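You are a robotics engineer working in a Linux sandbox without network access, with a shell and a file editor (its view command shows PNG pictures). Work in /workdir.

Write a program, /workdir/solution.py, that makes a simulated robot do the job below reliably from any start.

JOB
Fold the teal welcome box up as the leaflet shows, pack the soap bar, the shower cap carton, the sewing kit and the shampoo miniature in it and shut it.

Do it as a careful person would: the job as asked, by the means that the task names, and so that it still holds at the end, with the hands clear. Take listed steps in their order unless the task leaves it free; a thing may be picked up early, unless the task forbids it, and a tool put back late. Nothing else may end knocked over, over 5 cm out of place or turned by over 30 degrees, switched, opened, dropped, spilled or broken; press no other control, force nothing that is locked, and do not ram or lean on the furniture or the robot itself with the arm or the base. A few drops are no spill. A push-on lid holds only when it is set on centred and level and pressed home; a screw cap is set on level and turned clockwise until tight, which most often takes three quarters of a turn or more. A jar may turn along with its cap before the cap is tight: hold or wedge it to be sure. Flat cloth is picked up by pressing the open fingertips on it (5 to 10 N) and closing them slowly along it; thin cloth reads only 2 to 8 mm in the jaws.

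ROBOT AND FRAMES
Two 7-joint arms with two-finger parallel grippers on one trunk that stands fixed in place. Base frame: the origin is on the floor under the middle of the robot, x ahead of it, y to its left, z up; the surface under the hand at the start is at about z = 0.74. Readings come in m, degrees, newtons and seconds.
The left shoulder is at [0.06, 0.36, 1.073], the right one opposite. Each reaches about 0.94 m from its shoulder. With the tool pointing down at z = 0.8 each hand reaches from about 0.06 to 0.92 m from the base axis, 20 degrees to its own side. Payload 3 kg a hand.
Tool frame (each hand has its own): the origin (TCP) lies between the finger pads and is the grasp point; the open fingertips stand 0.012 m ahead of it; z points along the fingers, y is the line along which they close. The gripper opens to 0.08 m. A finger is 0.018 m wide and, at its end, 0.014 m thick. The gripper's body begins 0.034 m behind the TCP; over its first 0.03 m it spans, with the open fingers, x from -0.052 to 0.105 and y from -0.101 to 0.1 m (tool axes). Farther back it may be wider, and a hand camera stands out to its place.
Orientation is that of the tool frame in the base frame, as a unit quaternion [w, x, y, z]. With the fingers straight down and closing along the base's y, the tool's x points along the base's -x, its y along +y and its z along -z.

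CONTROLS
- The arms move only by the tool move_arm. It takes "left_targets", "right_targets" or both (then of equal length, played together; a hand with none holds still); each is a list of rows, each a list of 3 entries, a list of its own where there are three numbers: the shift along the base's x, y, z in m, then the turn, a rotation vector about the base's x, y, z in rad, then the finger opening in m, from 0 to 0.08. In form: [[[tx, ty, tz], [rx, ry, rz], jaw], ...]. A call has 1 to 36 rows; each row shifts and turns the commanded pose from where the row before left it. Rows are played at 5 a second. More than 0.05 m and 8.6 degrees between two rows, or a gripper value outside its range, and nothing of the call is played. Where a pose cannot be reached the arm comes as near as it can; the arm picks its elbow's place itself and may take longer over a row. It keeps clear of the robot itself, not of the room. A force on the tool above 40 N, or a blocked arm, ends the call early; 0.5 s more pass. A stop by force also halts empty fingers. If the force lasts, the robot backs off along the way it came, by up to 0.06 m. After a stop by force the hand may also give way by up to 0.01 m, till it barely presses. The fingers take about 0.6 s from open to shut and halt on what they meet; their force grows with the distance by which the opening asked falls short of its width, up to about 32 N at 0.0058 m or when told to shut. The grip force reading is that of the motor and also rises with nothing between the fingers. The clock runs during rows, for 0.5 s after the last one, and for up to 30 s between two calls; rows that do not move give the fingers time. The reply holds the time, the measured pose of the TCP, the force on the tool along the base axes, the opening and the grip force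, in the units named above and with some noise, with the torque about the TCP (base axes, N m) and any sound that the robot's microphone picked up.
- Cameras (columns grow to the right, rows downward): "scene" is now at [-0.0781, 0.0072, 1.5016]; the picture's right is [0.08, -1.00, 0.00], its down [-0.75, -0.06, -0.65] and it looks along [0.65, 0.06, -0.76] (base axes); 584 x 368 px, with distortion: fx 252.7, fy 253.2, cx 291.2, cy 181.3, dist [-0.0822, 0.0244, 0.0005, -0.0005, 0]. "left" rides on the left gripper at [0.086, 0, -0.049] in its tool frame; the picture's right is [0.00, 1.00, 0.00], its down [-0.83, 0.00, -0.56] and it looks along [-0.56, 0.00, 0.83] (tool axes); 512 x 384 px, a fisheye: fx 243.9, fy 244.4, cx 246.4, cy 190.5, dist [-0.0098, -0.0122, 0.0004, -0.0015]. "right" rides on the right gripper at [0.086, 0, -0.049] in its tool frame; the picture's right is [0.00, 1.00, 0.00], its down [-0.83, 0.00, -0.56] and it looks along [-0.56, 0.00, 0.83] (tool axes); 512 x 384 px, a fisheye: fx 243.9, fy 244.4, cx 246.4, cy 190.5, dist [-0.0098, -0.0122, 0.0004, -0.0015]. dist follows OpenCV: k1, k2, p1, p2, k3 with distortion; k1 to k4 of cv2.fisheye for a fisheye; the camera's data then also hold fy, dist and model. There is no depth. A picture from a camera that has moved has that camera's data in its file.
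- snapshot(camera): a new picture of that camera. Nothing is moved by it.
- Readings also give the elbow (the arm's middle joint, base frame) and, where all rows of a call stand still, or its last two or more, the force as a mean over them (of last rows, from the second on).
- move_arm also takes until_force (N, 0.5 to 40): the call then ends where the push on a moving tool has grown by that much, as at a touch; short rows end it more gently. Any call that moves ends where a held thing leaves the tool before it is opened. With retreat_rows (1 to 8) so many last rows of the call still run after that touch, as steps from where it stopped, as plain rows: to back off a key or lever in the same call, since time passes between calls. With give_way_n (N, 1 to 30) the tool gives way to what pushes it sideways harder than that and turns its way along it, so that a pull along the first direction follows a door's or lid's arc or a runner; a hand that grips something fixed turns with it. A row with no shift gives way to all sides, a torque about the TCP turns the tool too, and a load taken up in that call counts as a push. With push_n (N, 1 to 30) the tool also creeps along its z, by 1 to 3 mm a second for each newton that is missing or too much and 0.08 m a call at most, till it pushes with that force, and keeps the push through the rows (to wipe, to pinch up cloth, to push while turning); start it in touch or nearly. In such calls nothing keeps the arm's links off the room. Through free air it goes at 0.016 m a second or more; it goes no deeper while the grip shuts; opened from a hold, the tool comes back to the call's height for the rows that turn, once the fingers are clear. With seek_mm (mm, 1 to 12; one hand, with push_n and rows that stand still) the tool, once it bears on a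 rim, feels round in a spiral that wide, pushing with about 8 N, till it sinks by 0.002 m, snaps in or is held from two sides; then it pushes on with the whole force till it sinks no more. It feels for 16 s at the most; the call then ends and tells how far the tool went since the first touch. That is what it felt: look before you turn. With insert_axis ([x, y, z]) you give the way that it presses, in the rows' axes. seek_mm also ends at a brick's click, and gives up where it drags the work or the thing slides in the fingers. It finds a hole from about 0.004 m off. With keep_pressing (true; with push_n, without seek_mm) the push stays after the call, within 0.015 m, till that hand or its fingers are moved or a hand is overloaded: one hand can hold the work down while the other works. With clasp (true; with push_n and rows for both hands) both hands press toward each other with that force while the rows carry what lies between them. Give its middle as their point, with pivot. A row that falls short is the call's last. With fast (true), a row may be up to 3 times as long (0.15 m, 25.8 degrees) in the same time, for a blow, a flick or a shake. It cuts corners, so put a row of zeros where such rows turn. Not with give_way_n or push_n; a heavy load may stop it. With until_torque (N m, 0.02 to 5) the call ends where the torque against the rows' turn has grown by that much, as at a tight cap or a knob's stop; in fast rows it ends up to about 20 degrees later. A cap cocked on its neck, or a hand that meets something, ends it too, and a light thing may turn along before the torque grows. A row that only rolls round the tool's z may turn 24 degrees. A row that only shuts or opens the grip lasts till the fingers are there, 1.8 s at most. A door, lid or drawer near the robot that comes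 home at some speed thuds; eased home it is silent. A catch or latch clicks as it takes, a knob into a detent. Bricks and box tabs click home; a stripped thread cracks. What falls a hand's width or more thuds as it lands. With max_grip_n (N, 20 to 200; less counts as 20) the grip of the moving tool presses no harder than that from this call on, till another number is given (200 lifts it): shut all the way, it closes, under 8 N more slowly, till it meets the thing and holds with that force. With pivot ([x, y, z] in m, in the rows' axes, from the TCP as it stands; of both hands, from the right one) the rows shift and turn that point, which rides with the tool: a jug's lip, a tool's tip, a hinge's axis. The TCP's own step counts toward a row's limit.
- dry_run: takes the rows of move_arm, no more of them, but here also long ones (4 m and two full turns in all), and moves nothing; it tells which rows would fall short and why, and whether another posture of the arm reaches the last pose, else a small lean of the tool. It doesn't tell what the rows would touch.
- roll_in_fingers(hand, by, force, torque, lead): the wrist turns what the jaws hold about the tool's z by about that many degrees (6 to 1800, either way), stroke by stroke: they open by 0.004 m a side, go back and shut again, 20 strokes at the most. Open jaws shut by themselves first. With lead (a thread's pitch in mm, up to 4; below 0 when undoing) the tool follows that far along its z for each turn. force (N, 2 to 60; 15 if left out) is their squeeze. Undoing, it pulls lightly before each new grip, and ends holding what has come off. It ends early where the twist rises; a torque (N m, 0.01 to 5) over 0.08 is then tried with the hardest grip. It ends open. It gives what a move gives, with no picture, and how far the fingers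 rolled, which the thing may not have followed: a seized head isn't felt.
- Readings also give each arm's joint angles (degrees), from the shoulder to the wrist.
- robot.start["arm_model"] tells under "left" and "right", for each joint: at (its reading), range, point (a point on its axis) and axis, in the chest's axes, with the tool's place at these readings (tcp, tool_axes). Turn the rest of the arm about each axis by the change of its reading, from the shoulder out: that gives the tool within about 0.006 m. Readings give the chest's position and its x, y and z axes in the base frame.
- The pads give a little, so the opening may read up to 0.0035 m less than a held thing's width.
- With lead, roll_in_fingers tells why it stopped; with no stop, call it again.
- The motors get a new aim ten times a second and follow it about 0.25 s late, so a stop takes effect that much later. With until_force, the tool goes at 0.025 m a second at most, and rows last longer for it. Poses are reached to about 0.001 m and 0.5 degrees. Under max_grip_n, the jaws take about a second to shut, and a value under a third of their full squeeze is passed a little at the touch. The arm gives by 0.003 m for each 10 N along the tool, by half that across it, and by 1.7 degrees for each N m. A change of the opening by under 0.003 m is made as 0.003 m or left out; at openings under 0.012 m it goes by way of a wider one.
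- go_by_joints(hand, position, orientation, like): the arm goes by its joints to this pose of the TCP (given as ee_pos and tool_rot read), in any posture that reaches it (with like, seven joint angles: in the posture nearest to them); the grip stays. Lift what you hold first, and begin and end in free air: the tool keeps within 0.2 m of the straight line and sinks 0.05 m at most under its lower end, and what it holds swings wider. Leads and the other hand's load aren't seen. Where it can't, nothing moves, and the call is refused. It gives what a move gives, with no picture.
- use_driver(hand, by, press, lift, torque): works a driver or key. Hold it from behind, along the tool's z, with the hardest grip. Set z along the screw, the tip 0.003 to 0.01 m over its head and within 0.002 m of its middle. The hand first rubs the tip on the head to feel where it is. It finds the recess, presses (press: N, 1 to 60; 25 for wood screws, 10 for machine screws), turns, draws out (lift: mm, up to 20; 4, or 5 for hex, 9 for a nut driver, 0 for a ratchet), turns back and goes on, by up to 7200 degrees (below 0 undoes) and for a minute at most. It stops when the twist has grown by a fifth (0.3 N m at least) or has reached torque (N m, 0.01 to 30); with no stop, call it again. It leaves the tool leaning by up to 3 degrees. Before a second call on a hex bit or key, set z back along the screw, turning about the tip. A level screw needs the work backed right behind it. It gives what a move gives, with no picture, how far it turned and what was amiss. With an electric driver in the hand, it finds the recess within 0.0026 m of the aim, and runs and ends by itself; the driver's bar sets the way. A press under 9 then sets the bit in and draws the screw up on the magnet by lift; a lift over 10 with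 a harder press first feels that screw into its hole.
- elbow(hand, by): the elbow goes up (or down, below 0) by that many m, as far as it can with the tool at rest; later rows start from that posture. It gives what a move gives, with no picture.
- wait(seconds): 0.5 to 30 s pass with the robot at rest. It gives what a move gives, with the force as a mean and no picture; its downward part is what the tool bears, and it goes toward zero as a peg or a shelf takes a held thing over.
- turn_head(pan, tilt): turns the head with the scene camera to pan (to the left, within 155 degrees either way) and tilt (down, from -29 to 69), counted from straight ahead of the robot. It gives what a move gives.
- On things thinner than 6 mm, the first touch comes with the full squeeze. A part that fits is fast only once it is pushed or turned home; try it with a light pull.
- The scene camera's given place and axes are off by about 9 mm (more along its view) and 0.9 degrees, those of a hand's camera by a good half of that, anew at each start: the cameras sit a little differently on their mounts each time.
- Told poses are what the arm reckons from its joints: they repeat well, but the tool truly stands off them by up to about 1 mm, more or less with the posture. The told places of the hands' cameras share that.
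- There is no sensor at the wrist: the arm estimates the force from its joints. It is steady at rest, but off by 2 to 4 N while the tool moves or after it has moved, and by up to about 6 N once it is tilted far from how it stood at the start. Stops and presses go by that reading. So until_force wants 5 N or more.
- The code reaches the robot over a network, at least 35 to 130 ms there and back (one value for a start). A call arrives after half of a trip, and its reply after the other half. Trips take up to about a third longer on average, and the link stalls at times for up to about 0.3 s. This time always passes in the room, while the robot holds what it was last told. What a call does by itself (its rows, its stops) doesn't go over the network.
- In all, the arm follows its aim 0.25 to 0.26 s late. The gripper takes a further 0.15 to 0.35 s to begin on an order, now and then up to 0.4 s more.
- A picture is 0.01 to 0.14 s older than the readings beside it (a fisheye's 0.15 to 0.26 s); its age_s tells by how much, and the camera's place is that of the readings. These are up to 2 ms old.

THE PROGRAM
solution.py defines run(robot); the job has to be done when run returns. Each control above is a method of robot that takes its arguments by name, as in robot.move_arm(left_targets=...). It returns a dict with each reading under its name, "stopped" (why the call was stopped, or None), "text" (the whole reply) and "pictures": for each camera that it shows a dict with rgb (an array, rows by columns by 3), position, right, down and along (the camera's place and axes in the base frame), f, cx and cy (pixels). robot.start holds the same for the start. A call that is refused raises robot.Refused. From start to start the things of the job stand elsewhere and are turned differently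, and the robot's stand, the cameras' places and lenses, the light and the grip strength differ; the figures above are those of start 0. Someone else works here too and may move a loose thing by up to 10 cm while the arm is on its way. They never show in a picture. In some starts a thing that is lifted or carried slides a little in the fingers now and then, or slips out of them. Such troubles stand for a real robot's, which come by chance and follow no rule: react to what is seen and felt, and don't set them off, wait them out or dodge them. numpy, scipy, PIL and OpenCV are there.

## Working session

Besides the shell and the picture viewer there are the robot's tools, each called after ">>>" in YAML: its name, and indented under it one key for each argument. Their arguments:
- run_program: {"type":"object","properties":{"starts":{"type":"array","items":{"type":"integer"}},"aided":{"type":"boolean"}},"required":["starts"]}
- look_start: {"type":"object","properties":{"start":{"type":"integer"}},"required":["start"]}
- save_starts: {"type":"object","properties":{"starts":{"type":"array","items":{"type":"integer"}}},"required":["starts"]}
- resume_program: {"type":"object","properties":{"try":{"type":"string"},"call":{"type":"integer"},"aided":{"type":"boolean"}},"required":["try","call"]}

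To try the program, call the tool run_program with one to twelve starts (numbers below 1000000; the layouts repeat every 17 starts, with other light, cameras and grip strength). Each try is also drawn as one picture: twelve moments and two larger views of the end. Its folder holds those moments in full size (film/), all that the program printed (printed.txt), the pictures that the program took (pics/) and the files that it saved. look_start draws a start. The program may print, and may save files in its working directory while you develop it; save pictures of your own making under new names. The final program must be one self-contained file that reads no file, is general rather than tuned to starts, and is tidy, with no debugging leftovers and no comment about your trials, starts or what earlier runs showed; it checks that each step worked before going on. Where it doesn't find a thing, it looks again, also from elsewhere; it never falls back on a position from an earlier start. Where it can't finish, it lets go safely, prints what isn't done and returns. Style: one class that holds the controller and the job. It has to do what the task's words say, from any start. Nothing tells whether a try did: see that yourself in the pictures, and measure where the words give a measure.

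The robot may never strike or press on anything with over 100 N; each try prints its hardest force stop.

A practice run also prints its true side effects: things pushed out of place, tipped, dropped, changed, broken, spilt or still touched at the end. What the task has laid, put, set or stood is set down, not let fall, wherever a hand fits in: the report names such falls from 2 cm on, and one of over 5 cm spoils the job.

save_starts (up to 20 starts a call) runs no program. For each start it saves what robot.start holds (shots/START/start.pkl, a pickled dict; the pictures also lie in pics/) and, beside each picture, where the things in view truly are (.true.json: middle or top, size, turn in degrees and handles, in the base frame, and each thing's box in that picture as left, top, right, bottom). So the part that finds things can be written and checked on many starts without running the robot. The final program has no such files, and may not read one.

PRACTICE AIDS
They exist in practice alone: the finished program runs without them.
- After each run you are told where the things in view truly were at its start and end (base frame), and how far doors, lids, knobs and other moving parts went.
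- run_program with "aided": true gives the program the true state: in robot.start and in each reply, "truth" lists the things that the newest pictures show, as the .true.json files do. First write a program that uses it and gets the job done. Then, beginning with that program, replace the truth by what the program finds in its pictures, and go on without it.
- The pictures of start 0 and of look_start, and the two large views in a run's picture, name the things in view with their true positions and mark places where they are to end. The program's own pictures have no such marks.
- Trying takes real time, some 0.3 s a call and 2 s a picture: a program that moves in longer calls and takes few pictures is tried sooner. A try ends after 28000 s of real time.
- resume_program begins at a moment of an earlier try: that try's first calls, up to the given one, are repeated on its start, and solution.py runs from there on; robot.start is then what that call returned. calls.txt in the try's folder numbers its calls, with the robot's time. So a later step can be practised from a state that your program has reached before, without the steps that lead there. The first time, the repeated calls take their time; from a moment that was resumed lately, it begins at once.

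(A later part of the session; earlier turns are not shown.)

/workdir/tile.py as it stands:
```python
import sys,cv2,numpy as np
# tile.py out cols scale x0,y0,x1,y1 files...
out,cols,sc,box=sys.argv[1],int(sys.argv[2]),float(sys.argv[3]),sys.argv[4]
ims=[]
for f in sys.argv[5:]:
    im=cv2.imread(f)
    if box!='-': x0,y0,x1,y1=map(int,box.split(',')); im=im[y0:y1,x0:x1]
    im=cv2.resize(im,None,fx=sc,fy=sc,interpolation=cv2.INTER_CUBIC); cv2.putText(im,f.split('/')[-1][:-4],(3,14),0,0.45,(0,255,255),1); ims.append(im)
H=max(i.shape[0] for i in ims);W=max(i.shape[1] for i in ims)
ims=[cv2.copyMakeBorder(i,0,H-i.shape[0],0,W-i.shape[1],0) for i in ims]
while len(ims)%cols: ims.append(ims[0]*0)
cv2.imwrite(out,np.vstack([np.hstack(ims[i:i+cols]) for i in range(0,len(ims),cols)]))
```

```bash
cd /workdir && sed -n 860,1260p final.py
```

```text
        def behind(wall, bend, lean, gap=0):
            return self.front(self.face(wall, bend, 38.9) - 8 * ray(max(90, wall + bend)) + [gap, 0], lean, 20.5, 13)

        rise = [behind(wall, bend, 15, 12), behind(wall + 10, bend + 12, 15), behind(max(wall + 10, 70), bend + 20, 18), behind(88, 50, 20),
                behind(92, 55, 22)]
        self.hover(h, *rise[::2], self.front((-4, 6), -12, 0, 0))
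        self.hold('right', (0, 88), 90)
        self.follow(h, rise[:1], step=20)
        self.follow(h, rise, step=5)
        self.follow(h, [self.front(self.face(91, bend, 33, top) - [0, down], 89 - bend, 20.5, 13)
                        for top, bend, down in ((42, 68, 1), (50, 78, 3), (58, 88, 5))], step=3)
        for row in ((86, 21, 2, 0, 14), (92, 23, 10, 0, 14), (105, 25, 10, 1, 7)):
            self.straddle(*row)

    def catch_front(self):
        """Takes up a front that has sprung open: the outer finger pushes it upright, then the inner one comes down on the inner wall."""
        wall = min(self.angle['front wall'], 60)
        reach = max(self.face(wall, self.angle['wall top'], 0, self.angle['wall top'])[0], 41 * cos(wall) + 2)
        rise = [self.front(q, 30, -40, 80) for q in ((reach + 10, 12), (reach - 10, 12), (12, 18), (1, 27))]
        self.hover('left', *rise[::3], self.front((-4, 6), -12, 0, 0))
        self.hold('right', (0, 88), 90)
        self.follow('left', rise[:1], step=15)
        self.follow('left', rise, step=4, turn=2)
        for lean, jaw in ((30, 70), (30, 60), (30, 51), (31, 42), (25, 39), (20, 36)):
            self.pinch((1, 27), lean, -jaw / 2, jaw)

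    def straddle(self, bend, s, lean, down, clear):
        """One finger bears on the inner wall at s from its crease while the other stays clear outside the front wall."""
        q = self.face(91, bend, s, 90)
        jaw = (clear - q[0]) / cos(lean)
        self.pinch(q - [0, down], lean, jaw / 2, jaw)

    def pinch(self, q, lean, inward, jaw, most=20):
        """A step of the fingers at the front, with time for the jaws to follow. Card that gives under the grip ends a call early."""
        track, blocked = [self.front(q, lean + d, inward, jaw) for d in (0.1, -0.1, 0.1, 0)], 0
        while not self.play({'left': track}, step=3, max_grip_n=most):
            blocked += 1 if 'held thing' in self.last['text'] else 4
            if blocked > 7:
                self.grip('left', 80)
                raise RuntimeError('the fingers were stopped at the front wall')

    def lock_front(self, short):
        """Pinches the inner wall shut at its foot, then pushes it down until both tabs click into their slots. Leaning outward in the
        pinch lifts tabs that drag on the base. A front that was rolled before is taken short, as it slips sooner from the inner finger."""
        h = 'left'
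        self.straddle(120, 28 - short, 8, 1, 4 - short / 2)
        self.release('right')
        self.park('right')
        self.straddle(135, 31 - short, 4, 1, 3 - short / 2)
        self.straddle(142, 36 - short, 0, 1, 3 - short / 2)
        for jaw, z in ((31 - 0.62 * short, 8), (27.9, 4.5), (24, 4.5), (20, 4.5), (16, 4.5), (12, 4.5), (0, 5)):
            self.pinch((1.5 - max(jaw, 10), z), 0, max(jaw, 10) / 2, jaw, 200 if jaw < 25 else 20)
        for lean in (5, 10, 15, 0, -6, 6, 12, 18, 0):
            if self.width(h) > 13:
                self.pinch((-6, max(5.5, lean / 2)), lean, 0, 0, 200)
        for deeper in (0, 0, 3, 3, 5, 5):
            if self.clicks < 2 and self.width(h) < 14:
                self.grip(h, 17)
                self.play({h: [self.front((-3.4, 13), 0, 0, None)]}, step=3)
                self.grip(h, 0, max_grip_n=20)
                for z, lean in ((7, 0), (6, -4), (5, -8), (4, -12), (7, 0)):
                    if self.clicks < 2:
                        self.pinch((-3.4, z - deeper), lean, 0, 0)
        self.play({h: [self.front((-3.4, 11), 0, 0, 0)]}, step=3)
        self.grip(h, 80)

    def take(self, name, item, across, size, margin):
        """Brings a hand's open fingers down round a thing; gives that hand and its pose over the box, or None if they land on something."""
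        x, y, az = ITEMS[name][3]

        def grasp(z, jaw=None):
            return np.r_[item[:2], self.table + item[3] + z + TIP], rot('z', item[2] + across + flip) @ FLIP, jaw

        def inside(z):
            return self.at((*([x, y] - 19 * ray(az)), z), az, 0, across + spin)

        options = {}
        for h, flip, spin in itertools.product(HANDS, (0, 180), (90, -90)):
            turn = abs(wrap(self.box[2] + az + spin - item[2] - flip))
            options[h, flip, spin] = self.room(h, [grasp(6), inside(10)]) - turn / 30 + 15 * (h == 'left')
        h, flip, spin = max(options, key=options.get)
        self.park(OTHER[h])
        self.travel(h, grasp(50, size + 2 * margin), grasp(6), inside(10))
        close = self.spot(h, self.picture(h), name, item[:2])
        if close is not None and np.linalg.norm(close[:2] - item[:2]) < 9 and abs(sin(close[2] - item[2])) < 0.3:
            item = np.r_[close[:2], item[2] + wrap(2 * (close[2] - item[2])) / 2, close[3]]
        elif np.linalg.norm(item[:2] - self.doubted) > 5:
            self.doubted = item[:2]
            raise RuntimeError('it is not where it was')
        self.follow(h, [grasp(50), grasp(24)])
        return (h, inside(57.5)) if self.play({h: [grasp(5.5)]}, step=3, until_force=10) else None

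    def carry(self, name, item, others):
        """Takes a thing by its width, or by its length where others lie too near, and sets it down in the box short of its place.
        If it comes down on a wall, it is taken back and the box is measured anew."""
        length, width = ITEMS[name][:2]

        def leeway(across, size, margin):
            fingers = [(x, s * (size / 2 + margin + y)) for x in (-9, 0, 9) for y in (0, FINGER) for s in (1, -1)]
            fingers = placed(fingers, item[:3] + [0, 0, across])
            return min([2] + [(abs((fingers - pose[:2]) @ rot('z', pose[2])[:2, :2]) - np.divide(ITEMS[other][:2], 2)).max(1).min()
                              for other, pose in others.items()])

        grips = [(across, size, margin) for margin in (8, 3.5) for across, size in ((0, width), (90, length)) if not across or 'shampoo' not in name]
        for across, size, margin in sorted(grips, key=lambda grip: -leeway(*grip)):
            if taken := self.take(name, item, across, size, margin):
                break
        else:
            raise RuntimeError('the fingers found no room beside it')
        h, (end, R, _) = taken
        self.grip(h, 0, max_grip_n=20)
        way = end[:2] - item[:2]
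        near = item[:2] + way * max(0, 1 - 170 / np.linalg.norm(way))
        level, turn = self.table + TIP + max(38, item[3] + 17), self.R[h]
        try:
            for pose in (np.r_[item[:2], level], None, None), (np.r_[near, level], R, None), (np.r_[near, end[2]], R, None), (end, R, None):
                for tries_left in range(3, -1, -1):
                    if abs(self.width(h) - size) > 5 or not tries_left:
                        raise RuntimeError('it was missed or lost, or the hand was stopped')
                    if self.play({h: [pose]}, step=20):
                        break
                    self.wait(1.5)
            self.shift(h, [0, 0, -25], step=5, until_force=7)
            if blocked := self.pos(h)[2] > end[2] - 18:
                self.follow(h, [(end + [0, 0, 10], None, None), (np.r_[near, end[2]], None, None), (np.r_[item[:2], end[2]], turn, None)])
        finally:
            self.seen[name] = self.pos(h)[:2]
            self.set_down(h)
        if blocked:
            self.locate(h)

    def set_down(self, h):
        """Lowers what the hand holds until it rests, lets go and lifts clear."""
        if self.width(h) > 8:
            for z, step in ((24, 5), (14, 2), (7.5, 1.5)):
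                self.shift(h, [0, 0, min(0, self.table + TIP + z - self.p[h][2])], step=step, until_force=7)
            self.grip(h, min(self.width(h) + 8, 80))
        self.shift(h, [0, 0, 50], max_grip_n=200)

    def push(self, name, back, aside):
        """Pushes a thing on to its place with the shut fingers; it lies back from that place and aside of it."""
        _, width, _, (x, y, az) = ITEMS[name]

        def track(spin):
            return [self.at((*([x, y] - (width / 2 + gap) * ray(az) - aside * ray(az + 90)), z), az, 0, spin, 0, 0)
                    for gap, z in ((back + 22, 30), (back + 22, 9), (13, 9), (19, 9), (19, 70))]

        h, spin = max(itertools.product(HANDS, (90, -90)), key=lambda way: min(self.room(way[0], track(way[1])), 12) + (way[0] == 'left'))
        poses = track(spin)
        self.park(OTHER[h])
        self.travel(h, *poses)
        self.follow(h, poses[1:2], step=4, until_force=10)
        self.follow(h, poses[2:], step=5)
        self.seen[name] = self.world(x, y, 0)[:2]

    def lid(self, t, r, above=0.):
        """The point at r along the lid and above its outer face, as y and z, when it has swung by t in all."""
        bend = max(min(t / 2, 10), t - 90)
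        return [59.1, 1.5] + 40.9 * ray(t - bend) + r * ray(t) + above * ray(t - 90)

    def follow_held(self, track):
        """The right hand follows the track bit by bit, and goes back if the left loses the box, before that tips over."""
        for k in range(0, len(track), 2):
            self.follow('right', track[k:k + 2])
            if self.force('left')[2] < 7:
                self.follow('right', track[max(k - 3, 0):k + 2][::-1])
                raise RuntimeError('the box slipped from under the left hand')

    def swing_lid(self, aim):
        """The right hand raises the lid by its flap, then pushes it over; the left holds the front wall, first by its outer corner, then
        on its top at aim. With the right's rear finger as a stop behind the box, the left tucks the flap in, whose spring keeps it shut."""
        h = 'right'

        def clamp(t, jaw=None):
            flap = 75 - t / 4
            return self.at((0, *(self.lid(t, 108.4) + 12 * ray(t + flap))), 90, 90 - t - flap, spin, 0, jaw)

        def push(t):
            if t < 72:
                return self.at((0, *(self.lid(t, 109.9, 1.5) - 20 * ray(72))), 90, 37, spin, 40, 52)
            if t < 143:
                return self.at((0, *self.lid(t, np.interp(t, [72, 100, 143], [90, 85, 56]), 1.5)), 90, 37, spin, 40, 52)
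            return self.at((0, *self.lid(t, 42, 1.5)), 90, 37, spin, 26, 52)

        def pivot(lean):
            return self.at((0, 61.6, 27), 90, lean, spin, -26, 52)

        def tuck(y, z):
            return self.at((0, y, z), -90, 45, 0, 8.7, 50)

        def path():
            return [clamp(0, 40), clamp(65), push(30), push(90), push(160), pivot(22)]

        rooms = {}
        for spin in (90, -90):
            rooms[spin] = self.room(h, path())
        spin = max(rooms, key=rooms.get)
        low, R, _ = push(30)
        low = low + rot('z', self.box[2]) @ [0, 25, 0]
        self.park(h)
        if self.angle['back wall'] + self.angle['lid'] < 28:
            self.hold('left', (-45, -66.3), -90, lean=35, jaw=50, force=24, z=40.3, push=6)
            self.travel(h, *path())
            self.grip(h, 0, max_grip_n=20)
            if not 1.2 < self.width(h) < 6:
                raise RuntimeError('the lid flap was missed')
            self.follow_held([clamp(t) for t in range(5, 66, 5)])
            self.wait(8)
            self.follow(h, [clamp(t) for t in range(60, 29, -5)])
            self.grip(h, 52)
            self.shift(h, self.ori(h) @ [0, 0, -35])
            self.follow(h, [(low + [0, 0, 80], R, None)])
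            self.release('left')
        else:
            self.hover(h, (low, R, 52), *path()[2:])
        self.hold('left', (0, aim), -90, lean=45, jaw=50, force=22, z=45, push=2)
        self.follow(h, [(low + [0, 0, 80], R, None), (low, R, None)])
        self.follow_held([push(t) for t in (*range(30, 143, 4), 145, 148)])
        self.release('left', 0)
        self.follow('left', [tuck(-90, 75), tuck(-90, 100)])
        self.follow(h, [push(t) for t in (152, 156, 158)])
        self.follow('left', [tuck(-74, 95), tuck(-59, 79)], step=10)
        self.follow('left', [tuck(-56.5, 76), tuck(-48.5, 69.5), tuck(-42.7, 67.6), tuck(-38.5, 67.6)], step=2)
        self.play({h: [pivot(lean) for lean in (35, 33, 31, 29)], 'left': [tuck(-39, 64.6), tuck(-39.5, 62.6)]})
        self.follow('left', [tuck(-50, 62.6)], step=2)
        self.follow('left', [tuck(-110, 115)])
        self.follow(h, [pivot(lean) for lean in (27, 25, 23)])
        self.shift(h, rot('z', self.box[2]) @ [0, 5, 16], step=2)
        self.park(h)

    def press_lid(self):
        """Presses the lid's edge down; where the fingertips get down to the front wall's top, they press that level as well."""
        self.angle['lid flap'] = 86
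        self.travel('left', self.at((0, -59, 66), -90, 0, 0, -8.7, 70))
        self.shift('left', [0, 0, -24], step=2, until_force=15)
        flush = self.pos('left')[2] < self.table + TIP + 48.5
        if flush:
            self.hold('left', (0, -60), -90, lean=0, z=45)
        self.release('left')
        return flush

    def let_go(self):
        """Opens the jaws a little where they hold something, then takes both hands up and away."""
        for h in HANDS:
            self.loosen(h)
            self.release(h)
        for h in HANDS + HANDS:
            with contextlib.suppress(RuntimeError):
                self.park(h)

    # ---- the job

    def survey(self):
        for h in HANDS:
            self.park(h)
        for pan, tilt in ((None, None), (0, 45), (-25, 45), (25, 45)):
            if pan is not None:
                self.last = self.robot.turn_head(pan=pan, tilt=tilt)
            pic = self.picture('scene')
            self.box = pose = self.search([pic])
            if pose is not None:
                self.chart(pic, pose)
                self.locate('right')
                self.chart(pic, pose)
                return
        raise RuntimeError('the box is not in sight')

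    def raise_sides(self):
        def hindrance(h, side):
            s = SIGN[side]
            room = max(self.room(h, [self.at((x * s, 0, 3), 90 - 90 * s, lean, spin, 45) for x, lean in ((72, 4), (40, -8), (40, -33))])
                       for spin in (90, -90))
            return (self.crowding('edge', [(160 * s, 0)], self.box, 15) + self.crowding('things', [(170 * s, 0)], self.box, 20)
                    + self.crowding('tall', [(207 * s, 32), (207 * s, -32), (96 * s, 115), (96 * s, -115)], self.box, 40)
                    + 3 * max(0, 12 - room) + 8 * (h == 'left') - 10 * self.angle[side + ' side'] - s)

        todo = list(SIGN)
        while todo:
            h, side = min(itertools.product(HANDS, todo), key=lambda choice: hindrance(*choice))
            s = SIGN[side]
            todo.remove(side)
            self.park(OTHER[h])
            if h == 'left':
                self.locate(h)
            self.set_panel(h, side + ' side', 91, (96.5 * s, 0), 90 - 90 * s, 41.2, push=4)
            self.park('left')
            self.slide(s, self.workplace(-s * len(todo)), 12, side + ' side')
        self.park('right')
        self.locate('left')
        self.park('left')

    def fold_ears(self):
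        for h, end, t, angle, y, lean in (('right', 'back', 1, 122, -128, 15), ('left', 'front', -1, 124, 140, 30)):
            names = {'%s %s ear' % (side, end): s for side, s in SIGN.items()}
            for more in (0, 5, 10, None):
                todo = [name for name in names if self.angle[name] < (78 if t > 0 else 82)]
                if not todo:
                    break
                if more is None:
                    raise RuntimeError('the %s does not stay in' % todo[0])
                self.park(h)
                self.hold(OTHER[h], (0, y), -90 * t, lean)
                for name in todo:
                    self.fold_ear(h, names[name], t, angle + more)
                self.release(OTHER[h])
                self.park(OTHER[h])
                self.locate(h, *todo)

    def roll_front(self):
        """The front is kinked at the wall's top, so that a pad gets under its edge, then raised, rolled over and locked."""
        self.front_spin = min((90, -90), key=lambda spin: cos(self.box[2] - 90 + spin))
        for tries_left in range(9, -1, -1):
            if self.angle['front wall'] >= 15:
                break
            if not tries_left:
                raise RuntimeError('the front wall does not rise')
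            kinked = 1.9 * self.angle['front wall'] + self.angle['wall top'] + 0.85 * self.angle['inner wall'] > 9.5
            self.hover('left', self.front((110, 130), 6, 0, 40))
            self.hold('right', (0, 35 if kinked else 140), 90, jaw=40 if kinked else 70)
            with reported('front wall'):
                self.break_front() if kinked else self.fold_panel('left', (0, -100.2), -90, 45.8, 0, 40, 8)
            self.release('right')
            self.park('right')
            self.locate('left', *['front wall'] * int(kinked), 'wall top')
        sprung = self.angle['wall top'] + self.angle['inner wall'] > 70
        self.catch_front() if sprung else self.raise_front()
        self.angle.update({name: 90 for name in NAMES if name.endswith('side')})
        self.lock_front(5 * sprung)
        if self.clicks < 2:
            raise RuntimeError('the tabs did not click')
        self.angle.update(dict.fromkeys(('front wall', 'wall top', 'inner wall', 'left front ear', 'right front ear'), 90.))

    def raise_lid_rim(self):
        self.put_back()
        self.locate('right')
        for side, s in SIGN.items():
            self.set_panel('right', side + ' lid wing', 93, (92.5 * s, 165), 90 - 90 * s, 32.2)
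        self.set_panel('right', 'lid flap', 55, (0, 208.4), 90, 31.6)
        self.put_back()

    def pack(self):
        for name, (_, _, _, (x, y, az)) in ITEMS.items():
            for tries_left in range(7, -1, -1):
                item, others = self.seek(name)
                lies = self.local(np.r_[item[:2], 0])
                back, aside, _ = rot('z', -az) @ ([x, y, 0] - lies)
                in_line = item[3] < 8 and abs(aside) < 14 and -15 < back < 32 and abs(cos(item[2] - self.box[2] - az)) < 0.45
                if in_line and back < 6 or tries_left < 3 and abs(lies[0]) < 80 and abs(lies[1]) < 42 and item[3] < 23:
                    break
                if not tries_left:
                    raise RuntimeError('the %s is not in the box' % name)
                with reported(name):
                    self.push(name, back, aside) if in_line else self.carry(name, item, others)
        self.park('right')
        self.locate('left')

    def shut(self):
        for tries_left in range(3, -1, -1):
            if self.angle['back wall'] + self.angle['lid'] > 160:
                flush = self.press_lid()
                self.locate('left', 'back wall', 'lid')
                if flush and self.angle['back wall'] + self.angle['lid'] > 176:
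                    return self.park('left')
            elif tries_left:
                if self.angle['back wall'] + self.angle['lid'] < 60 and self.astray(self.workplace(), 30):
                    self.put_back()
                    self.locate('left')
                self.swing_lid(next(self.aims))
                self.locate('left', 'back wall', 'lid')
        raise RuntimeError('the lid does not stay shut')

    def run(self):
        """Does the steps in turn. After a trouble it lets go, looks at the panels that were in hand and takes the step up again."""
        steps = [('find the box', self.survey, None),
                 ('raise the sides', self.raise_sides, ['left side', 'right side']),
                 ('turn the ears in', self.fold_ears, []),
                 ('roll the front wall over', self.roll_front, ['front wall', 'wall top', 'inner wall']),
                 ("raise the lid's wings and flap", self.raise_lid_rim, []),
                 ('pack the four things', self.pack, []),
                 ('shut the lid', self.shut, ['back wall', 'lid'])]
        for k, (title, step, panels) in enumerate(steps):
            for attempt in range(6):
                try:
                    if attempt and panels is not None:
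                        self.locate('left', *panels)
                    step()
                    break
                except Exception as trouble:
                    print('Trouble while trying to %s: %s.' % (title, trouble))
                    self.let_go()
            else:
                print('Not done: %s.' % ', '.join(title for title, _, _ in steps[k:]))
                return
        print('The box is folded, packed and shut.')


def run(robot):
    Job(robot).run()
```

View /workdir/runs/092_start172/film.png

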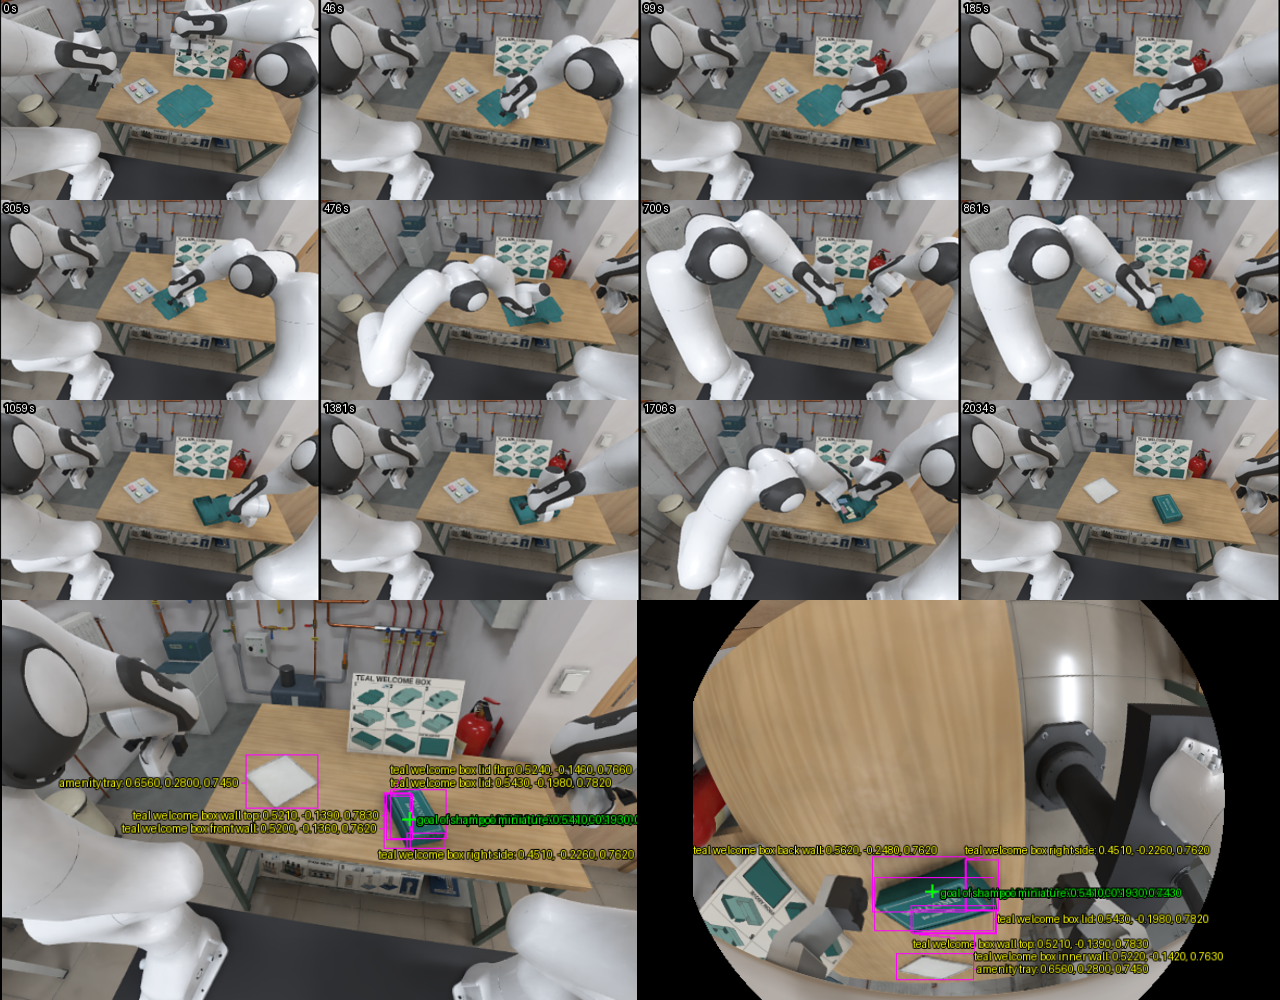

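```bash
cd /workdir && wc -l runs/092_start172/calls.txt && tail -150 runs/092_start172/calls.txt | cut -c1-220; ls runs/092_start172/pics | tail -60; cat rep.py | head -40
```

```text
1131 runs/092_start172/calls.txt
982 1774.1 s snapshot
983 1780.3 s move_arm
984 1783.7 s go_by_joints
985 1784.8 s move_arm
986 1786.0 s move_arm
987 1788.1 s move_arm
988 1788.9 s move_arm
989 1790.1 s move_arm
990 1790.9 s move_arm
991 1792.3 s go_by_joints
992 1793.4 s move_arm
993 1793.5 s snapshot
994 1794.3 s move_arm
995 1797.8 s go_by_joints
996 1797.8 s snapshot
997 1804.0 s move_arm
998 1807.4 s go_by_joints
999 1808.6 s move_arm
1000 1809.8 s move_arm
1001 1811.9 s move_arm
1002 1812.7 s move_arm
1003 1813.9 s move_arm
1004 1814.7 s move_arm
1005 1815.9 s go_by_joints
1006 1816.9 s move_arm
1007 1817.0 s snapshot
1008 1817.8 s move_arm
1009 1821.2 s go_by_joints
1010 1821.3 s snapshot
1011 1827.6 s move_arm
1012 1831.0 s go_by_joints
1013 1832.2 s move_arm
1014 1833.3 s move_arm
1015 1835.5 s move_arm
1016 1836.3 s move_arm
1017 1837.5 s move_arm
1018 1838.3 s move_arm
1019 1839.5 s go_by_joints
1020 1840.5 s move_arm
1021 1840.6 s snapshot
1022 1841.4 s move_arm
1023 1844.8 s go_by_joints
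1024 1844.9 s snapshot
1025 1850.6 s move_arm
1026 1851.8 s move_arm
1027 1852.6 s move_arm
1028 1853.9 s move_arm
1029 1854.7 s move_arm
1030 1858.7 s go_by_joints
1031 1859.5 s move_arm
1032 1860.6 s go_by_joints
1033 1861.4 s move_arm
1034 1864.4 s go_by_joints
1035 1864.5 s snapshot
1036 1865.4 s move_arm
1037 1868.8 s go_by_joints
1038 1868.8 s snapshot
1039 1875.3 s move_arm
1040 1878.7 s go_by_joints
1041 1879.7 s move_arm
1042 1880.8 s move_arm
1043 1883.1 s move_arm
1044 1883.9 s move_arm
1045 1885.1 s move_arm
1046 1885.9 s move_arm
1047 1887.1 s go_by_joints
1048 1888.3 s move_arm
1049 1888.4 s snapshot
1050 1889.2 s move_arm
1051 1892.7 s go_by_joints
1052 1892.7 s snapshot
1053 1899.1 s move_arm
1054 1902.5 s go_by_joints
1055 1903.7 s move_arm
1056 1904.8 s move_arm
1057 1907.2 s move_arm
1058 1907.9 s move_arm
1059 1909.1 s move_arm
1060 1909.9 s move_arm
1061 1911.3 s go_by_joints
1062 1912.3 s move_arm
1063 1912.4 s snapshot
1064 1913.2 s move_arm
1065 1916.6 s go_by_joints
1066 1916.7 s snapshot
1067 1923.2 s move_arm
1068 1926.8 s go_by_joints
1069 1928.0 s move_arm
1070 1929.2 s move_arm
1071 1931.5 s move_arm
1072 1932.3 s move_arm
1073 1933.5 s move_arm
1074 1934.3 s move_arm
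1075 1935.5 s go_by_joints
1076 1936.5 s move_arm
1077 1936.6 s snapshot
1078 1937.5 s move_arm
1079 1940.9 s go_by_joints
1080 1940.9 s snapshot
1081 1947.2 s move_arm
1082 1950.6 s go_by_joints
1083 1951.8 s move_arm
1084 1953.0 s move_arm
1085 1955.5 s move_arm
1086 1956.2 s move_arm
1087 1957.4 s move_arm
1088 1958.2 s move_arm
1089 1959.6 s go_by_joints
1090 1960.6 s move_arm
1091 1960.7 s snapshot
1092 1961.5 s move_arm
1093 1964.9 s go_by_joints
1094 1965.0 s snapshot
1095 1971.3 s move_arm
1096 1972.6 s move_arm
1097 1973.4 s move_arm
1098 1974.6 s move_arm
1099 1975.4 s move_arm
1100 1979.5 s go_by_joints
1101 1980.3 s move_arm
1102 1981.4 s go_by_joints
1103 1982.2 s move_arm
1104 1985.8 s go_by_joints
1105 1985.9 s snapshot
1106 1986.8 s move_arm
1107 1990.2 s go_by_joints
1108 1990.2 s snapshot
1109 1996.6 s move_arm
1110 2000.8 s go_by_joints
1111 2001.9 s move_arm
1112 2003.1 s move_arm
1113 2006.1 s move_arm
1114 2007.3 s move_arm
1115 2008.1 s go_by_joints
1116 2009.5 s move_arm
1117 2011.5 s move_arm
1118 2012.6 s move_arm
1119 2013.6 s move_arm
1120 2014.4 s move_arm
1121 2015.6 s move_arm
1122 2016.8 s move_arm
1123 2017.6 s move_arm
1124 2018.8 s go_by_joints
1125 2019.8 s move_arm
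1126 2019.9 s snapshot
1127 2020.7 s move_arm
1128 2024.1 s go_by_joints
1129 2024.2 s snapshot
1130 2030.8 s move_arm
1131 2034.4 s go_by_joints
694_right.json
694_right.png
697_right.json
697_right.png
721_right.json
721_right.png
724_right.json
724_right.png
745_right.json
745_right.png
748_right.json
748_right.png
775_right.json
775_right.png
778_right.json
778_right.png
802_right.json
802_right.png
805_right.json
805_right.png
817_right.json
817_right.png
820_right.json
820_right.png
825_left.json
825_left.png
830_left.json
830_left.png
847_left.json
847_left.png
858_left.json
858_left.png
861_left.json
861_left.png
866_left.json
866_left.png
883_left.json
883_left.png
893_left.json
893_left.png
897_left.json
897_left.png
902_left.json
902_left.png
919_left.json
919_left.png
929_left.json
929_left.png
932_left.json
932_left.png
937_left.json
937_left.png
955_left.json
955_left.png
969_left.json
969_left.png
972_left.json
972_left.png
975_left.json
975_left.png
"""Loads the pictures of an unlogged run."""
import glob,json,os,cv2,numpy as np,pickle
from vtest import *
def listing(d,cam): return sorted((int(os.path.basename(f).split('_')[0]),f) for f in glob.glob('runs/%s/pics/*_%s.png'%(d,cam)))
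def load(j,cam,f):
    p=json.load(open(f[:-4]+'.json')); p=p.get('camera',p); p['rgb']=cv2.imread(f)[:,:,::-1].copy(); return j.develop(cam,p)
def ready(d):
    """A job with the maps and the left camera's mount of that run."""
    j=V(R); j.dbg={}; pic=load(j,'scene',listing(d,'scene')[-1][1]); j.box=pose=j.search([pic]); j.chart(pic,pose)
    return j
def calib(j,d,k=1,**angles):
    pics=[load(j,'left',f) for n,f in listing(d,'left')[k:k+3]]; pics=[load(j,'left',f) for n,f in listing(d,'left')[k:k+3]]
    j.angle.update({n:angles.get('sides',90) for n in NAMES if n.endswith('side')})
    return j.fit('left',pics,j.search(pics),['left side','right side'])
```

```bash
cd /workdir && cat use.sh && cat exp.py && ls
```

```text
#!/bin/bash
# use.sh dev|final : makes solution.py from final.py
cd /workdir
if [ "$1" = dev ]; then sed '$d' final.py > solution.py; printf "    import sys\n    sys.path.insert(0, '/workdir')\n    import dev\n    dev.main(Job, robot)\n" >> solution.py; else cp final.py solution.py; fi
j.run()
__pycache__
cal0.py
data.py
dev.py
dev_v1.py
exp.py
exp_all.py
exp_lid1.py
exp_lid2.py
exp_lid3.py
fake.py
final.py
geo.py
lay.py
lib.py
log.txt
mk.py
old_solution.py
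pics
place.py
rep.py
runs
shots
sol_v1.py
sol_v2.py
sol_v3.py
sol_v4.py
sol_v5.py
sol_v6.py
sol_v7.py
solution.py
start0
summ.sh
tile.py
use.sh
vtest.py
vtest_v1.py
```

```bash
cd /workdir && python3 tile.py /tmp/t172.png 2 1 - runs/092_start172/pics/969_left.png runs/092_start172/pics/972_left.png runs/092_start172/pics/975_left.png runs/092_start172/pics/955_left.png; sed -n 900,990p runs/092_start172/calls.txt | tr '\n' ';'; ls runs/092_start172/pics | sort -n | tail -30
```

```text
900 1650.7 s move_arm;901 1653.8 s go_by_joints;902 1655.2 s move_arm;903 1656.0 s move_arm;904 1660.5 s go_by_joints;905 1660.5 s snapshot;906 1662.8 s move_arm;907 1665.3 s go_by_joints;908 1665.3 s snapshot;909 1666.2 s move_arm;910 1669.0 s go_by_joints;911 1669.1 s snapshot;912 1670.3 s move_arm;913 1673.5 s go_by_joints;914 1674.6 s move_arm;915 1676.0 s move_arm;916 1678.0 s move_arm;917 1679.2 s move_arm;918 1680.2 s move_arm;919 1681.0 s move_arm;920 1681.8 s move_arm;921 1684.2 s go_by_joints;922 1685.4 s move_arm;923 1687.2 s move_arm;924 1690.6 s move_arm;925 1691.6 s move_arm;926 1692.6 s move_arm;927 1693.6 s move_arm;928 1694.6 s move_arm;929 1695.5 s move_arm;930 1696.5 s move_arm;931 1697.3 s move_arm;932 1705.9 s wait;933 1708.0 s move_arm;934 1710.4 s move_arm;935 1711.3 s move_arm;936 1713.9 s move_arm;937 1715.1 s move_arm;938 1716.3 s move_arm;939 1717.1 s move_arm;940 1718.7 s go_by_joints;941 1720.1 s move_arm;942 1722.1 s move_arm;943 1723.2 s move_arm;944 1724.2 s move_arm;945 1725.6 s move_arm;946 1726.6 s move_arm;947 1727.6 s move_arm;948 1728.7 s move_arm;949 1729.7 s move_arm;950 1731.4 s move_arm;951 1732.4 s move_arm;952 1733.4 s move_arm;953 1734.4 s move_arm;954 1735.4 s move_arm;955 1736.3 s move_arm;956 1737.3 s move_arm;957 1738.3 s move_arm;958 1739.3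 s move_arm;959 1740.3 s move_arm;960 1741.3 s move_arm;961 1742.0 s move_arm;962 1743.0 s move_arm;963 1743.8 s move_arm;964 1745.0 s move_arm;965 1746.2 s move_arm;966 1747.8 s move_arm;967 1751.3 s move_arm;968 1752.7 s move_arm;969 1754.5 s move_arm;970 1755.7 s move_arm;971 1756.9 s move_arm;972 1759.2 s move_arm;973 1760.4 s move_arm;974 1762.8 s go_by_joints;975 1764.0 s move_arm;976 1764.8 s move_arm;977 1768.5 s go_by_joints;978 1769.7 s move_arm;979 1769.8 s snapshot;980 1770.7 s move_arm;981 1774.1 s go_by_joints;982 1774.1 s snapshot;983 1780.3 s move_arm;984 1783.7 s go_by_joints;985 1784.8 s move_arm;986 1786.0 s move_arm;987 1788.1 s move_arm;988 1788.9 s move_arm;989 1790.1 s move_arm;990 1790.9 s move_arm;1090_left.json
1090_left.png
1101_left.json
1101_left.png
1104_left.json
1104_left.png
1115_left.json
1115_left.png
1119_left.json
1119_left.png
1130_left.json
1130_left.png
1133_left.json
1133_left.png
1144_left.json
1144_left.png
1147_left.json
1147_left.png
1158_left.json
1158_left.png
1161_left.json
1161_left.png
1172_left.json
1172_left.png
1175_left.json
1175_left.png
1194_left.json
1194_left.png
1197_left.json
1197_left.png
```

```bash
cd /workdir && P=runs/092_start172/pics; python3 tile.py /tmp/t172.png 3 0.85 - $P/969_left.png $P/1044_left.png $P/1047_left.png $P/1158_left.png $P/1161_left.png $P/1194_left.png $P/1197_left.png 2>&1 | tail -3; ls $P | sort -n | tail -56 | grep png | tr '\n' ' '
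```

```text
932_left.png 937_left.png 955_left.png 969_left.png 972_left.png 975_left.png 1044_left.png 1047_left.png 1058_left.png 1062_left.png 1073_left.png 1076_left.png 1087_left.png 1090_left.png 1101_left.png 1104_left.png 1115_left.png 1119_left.png 1130_left.png 1133_left.png 1144_left.png 1147_left.png 1158_left.png 1161_left.png 1172_left.png 1175_left.png 1194_left.png 1197_left.png 
```

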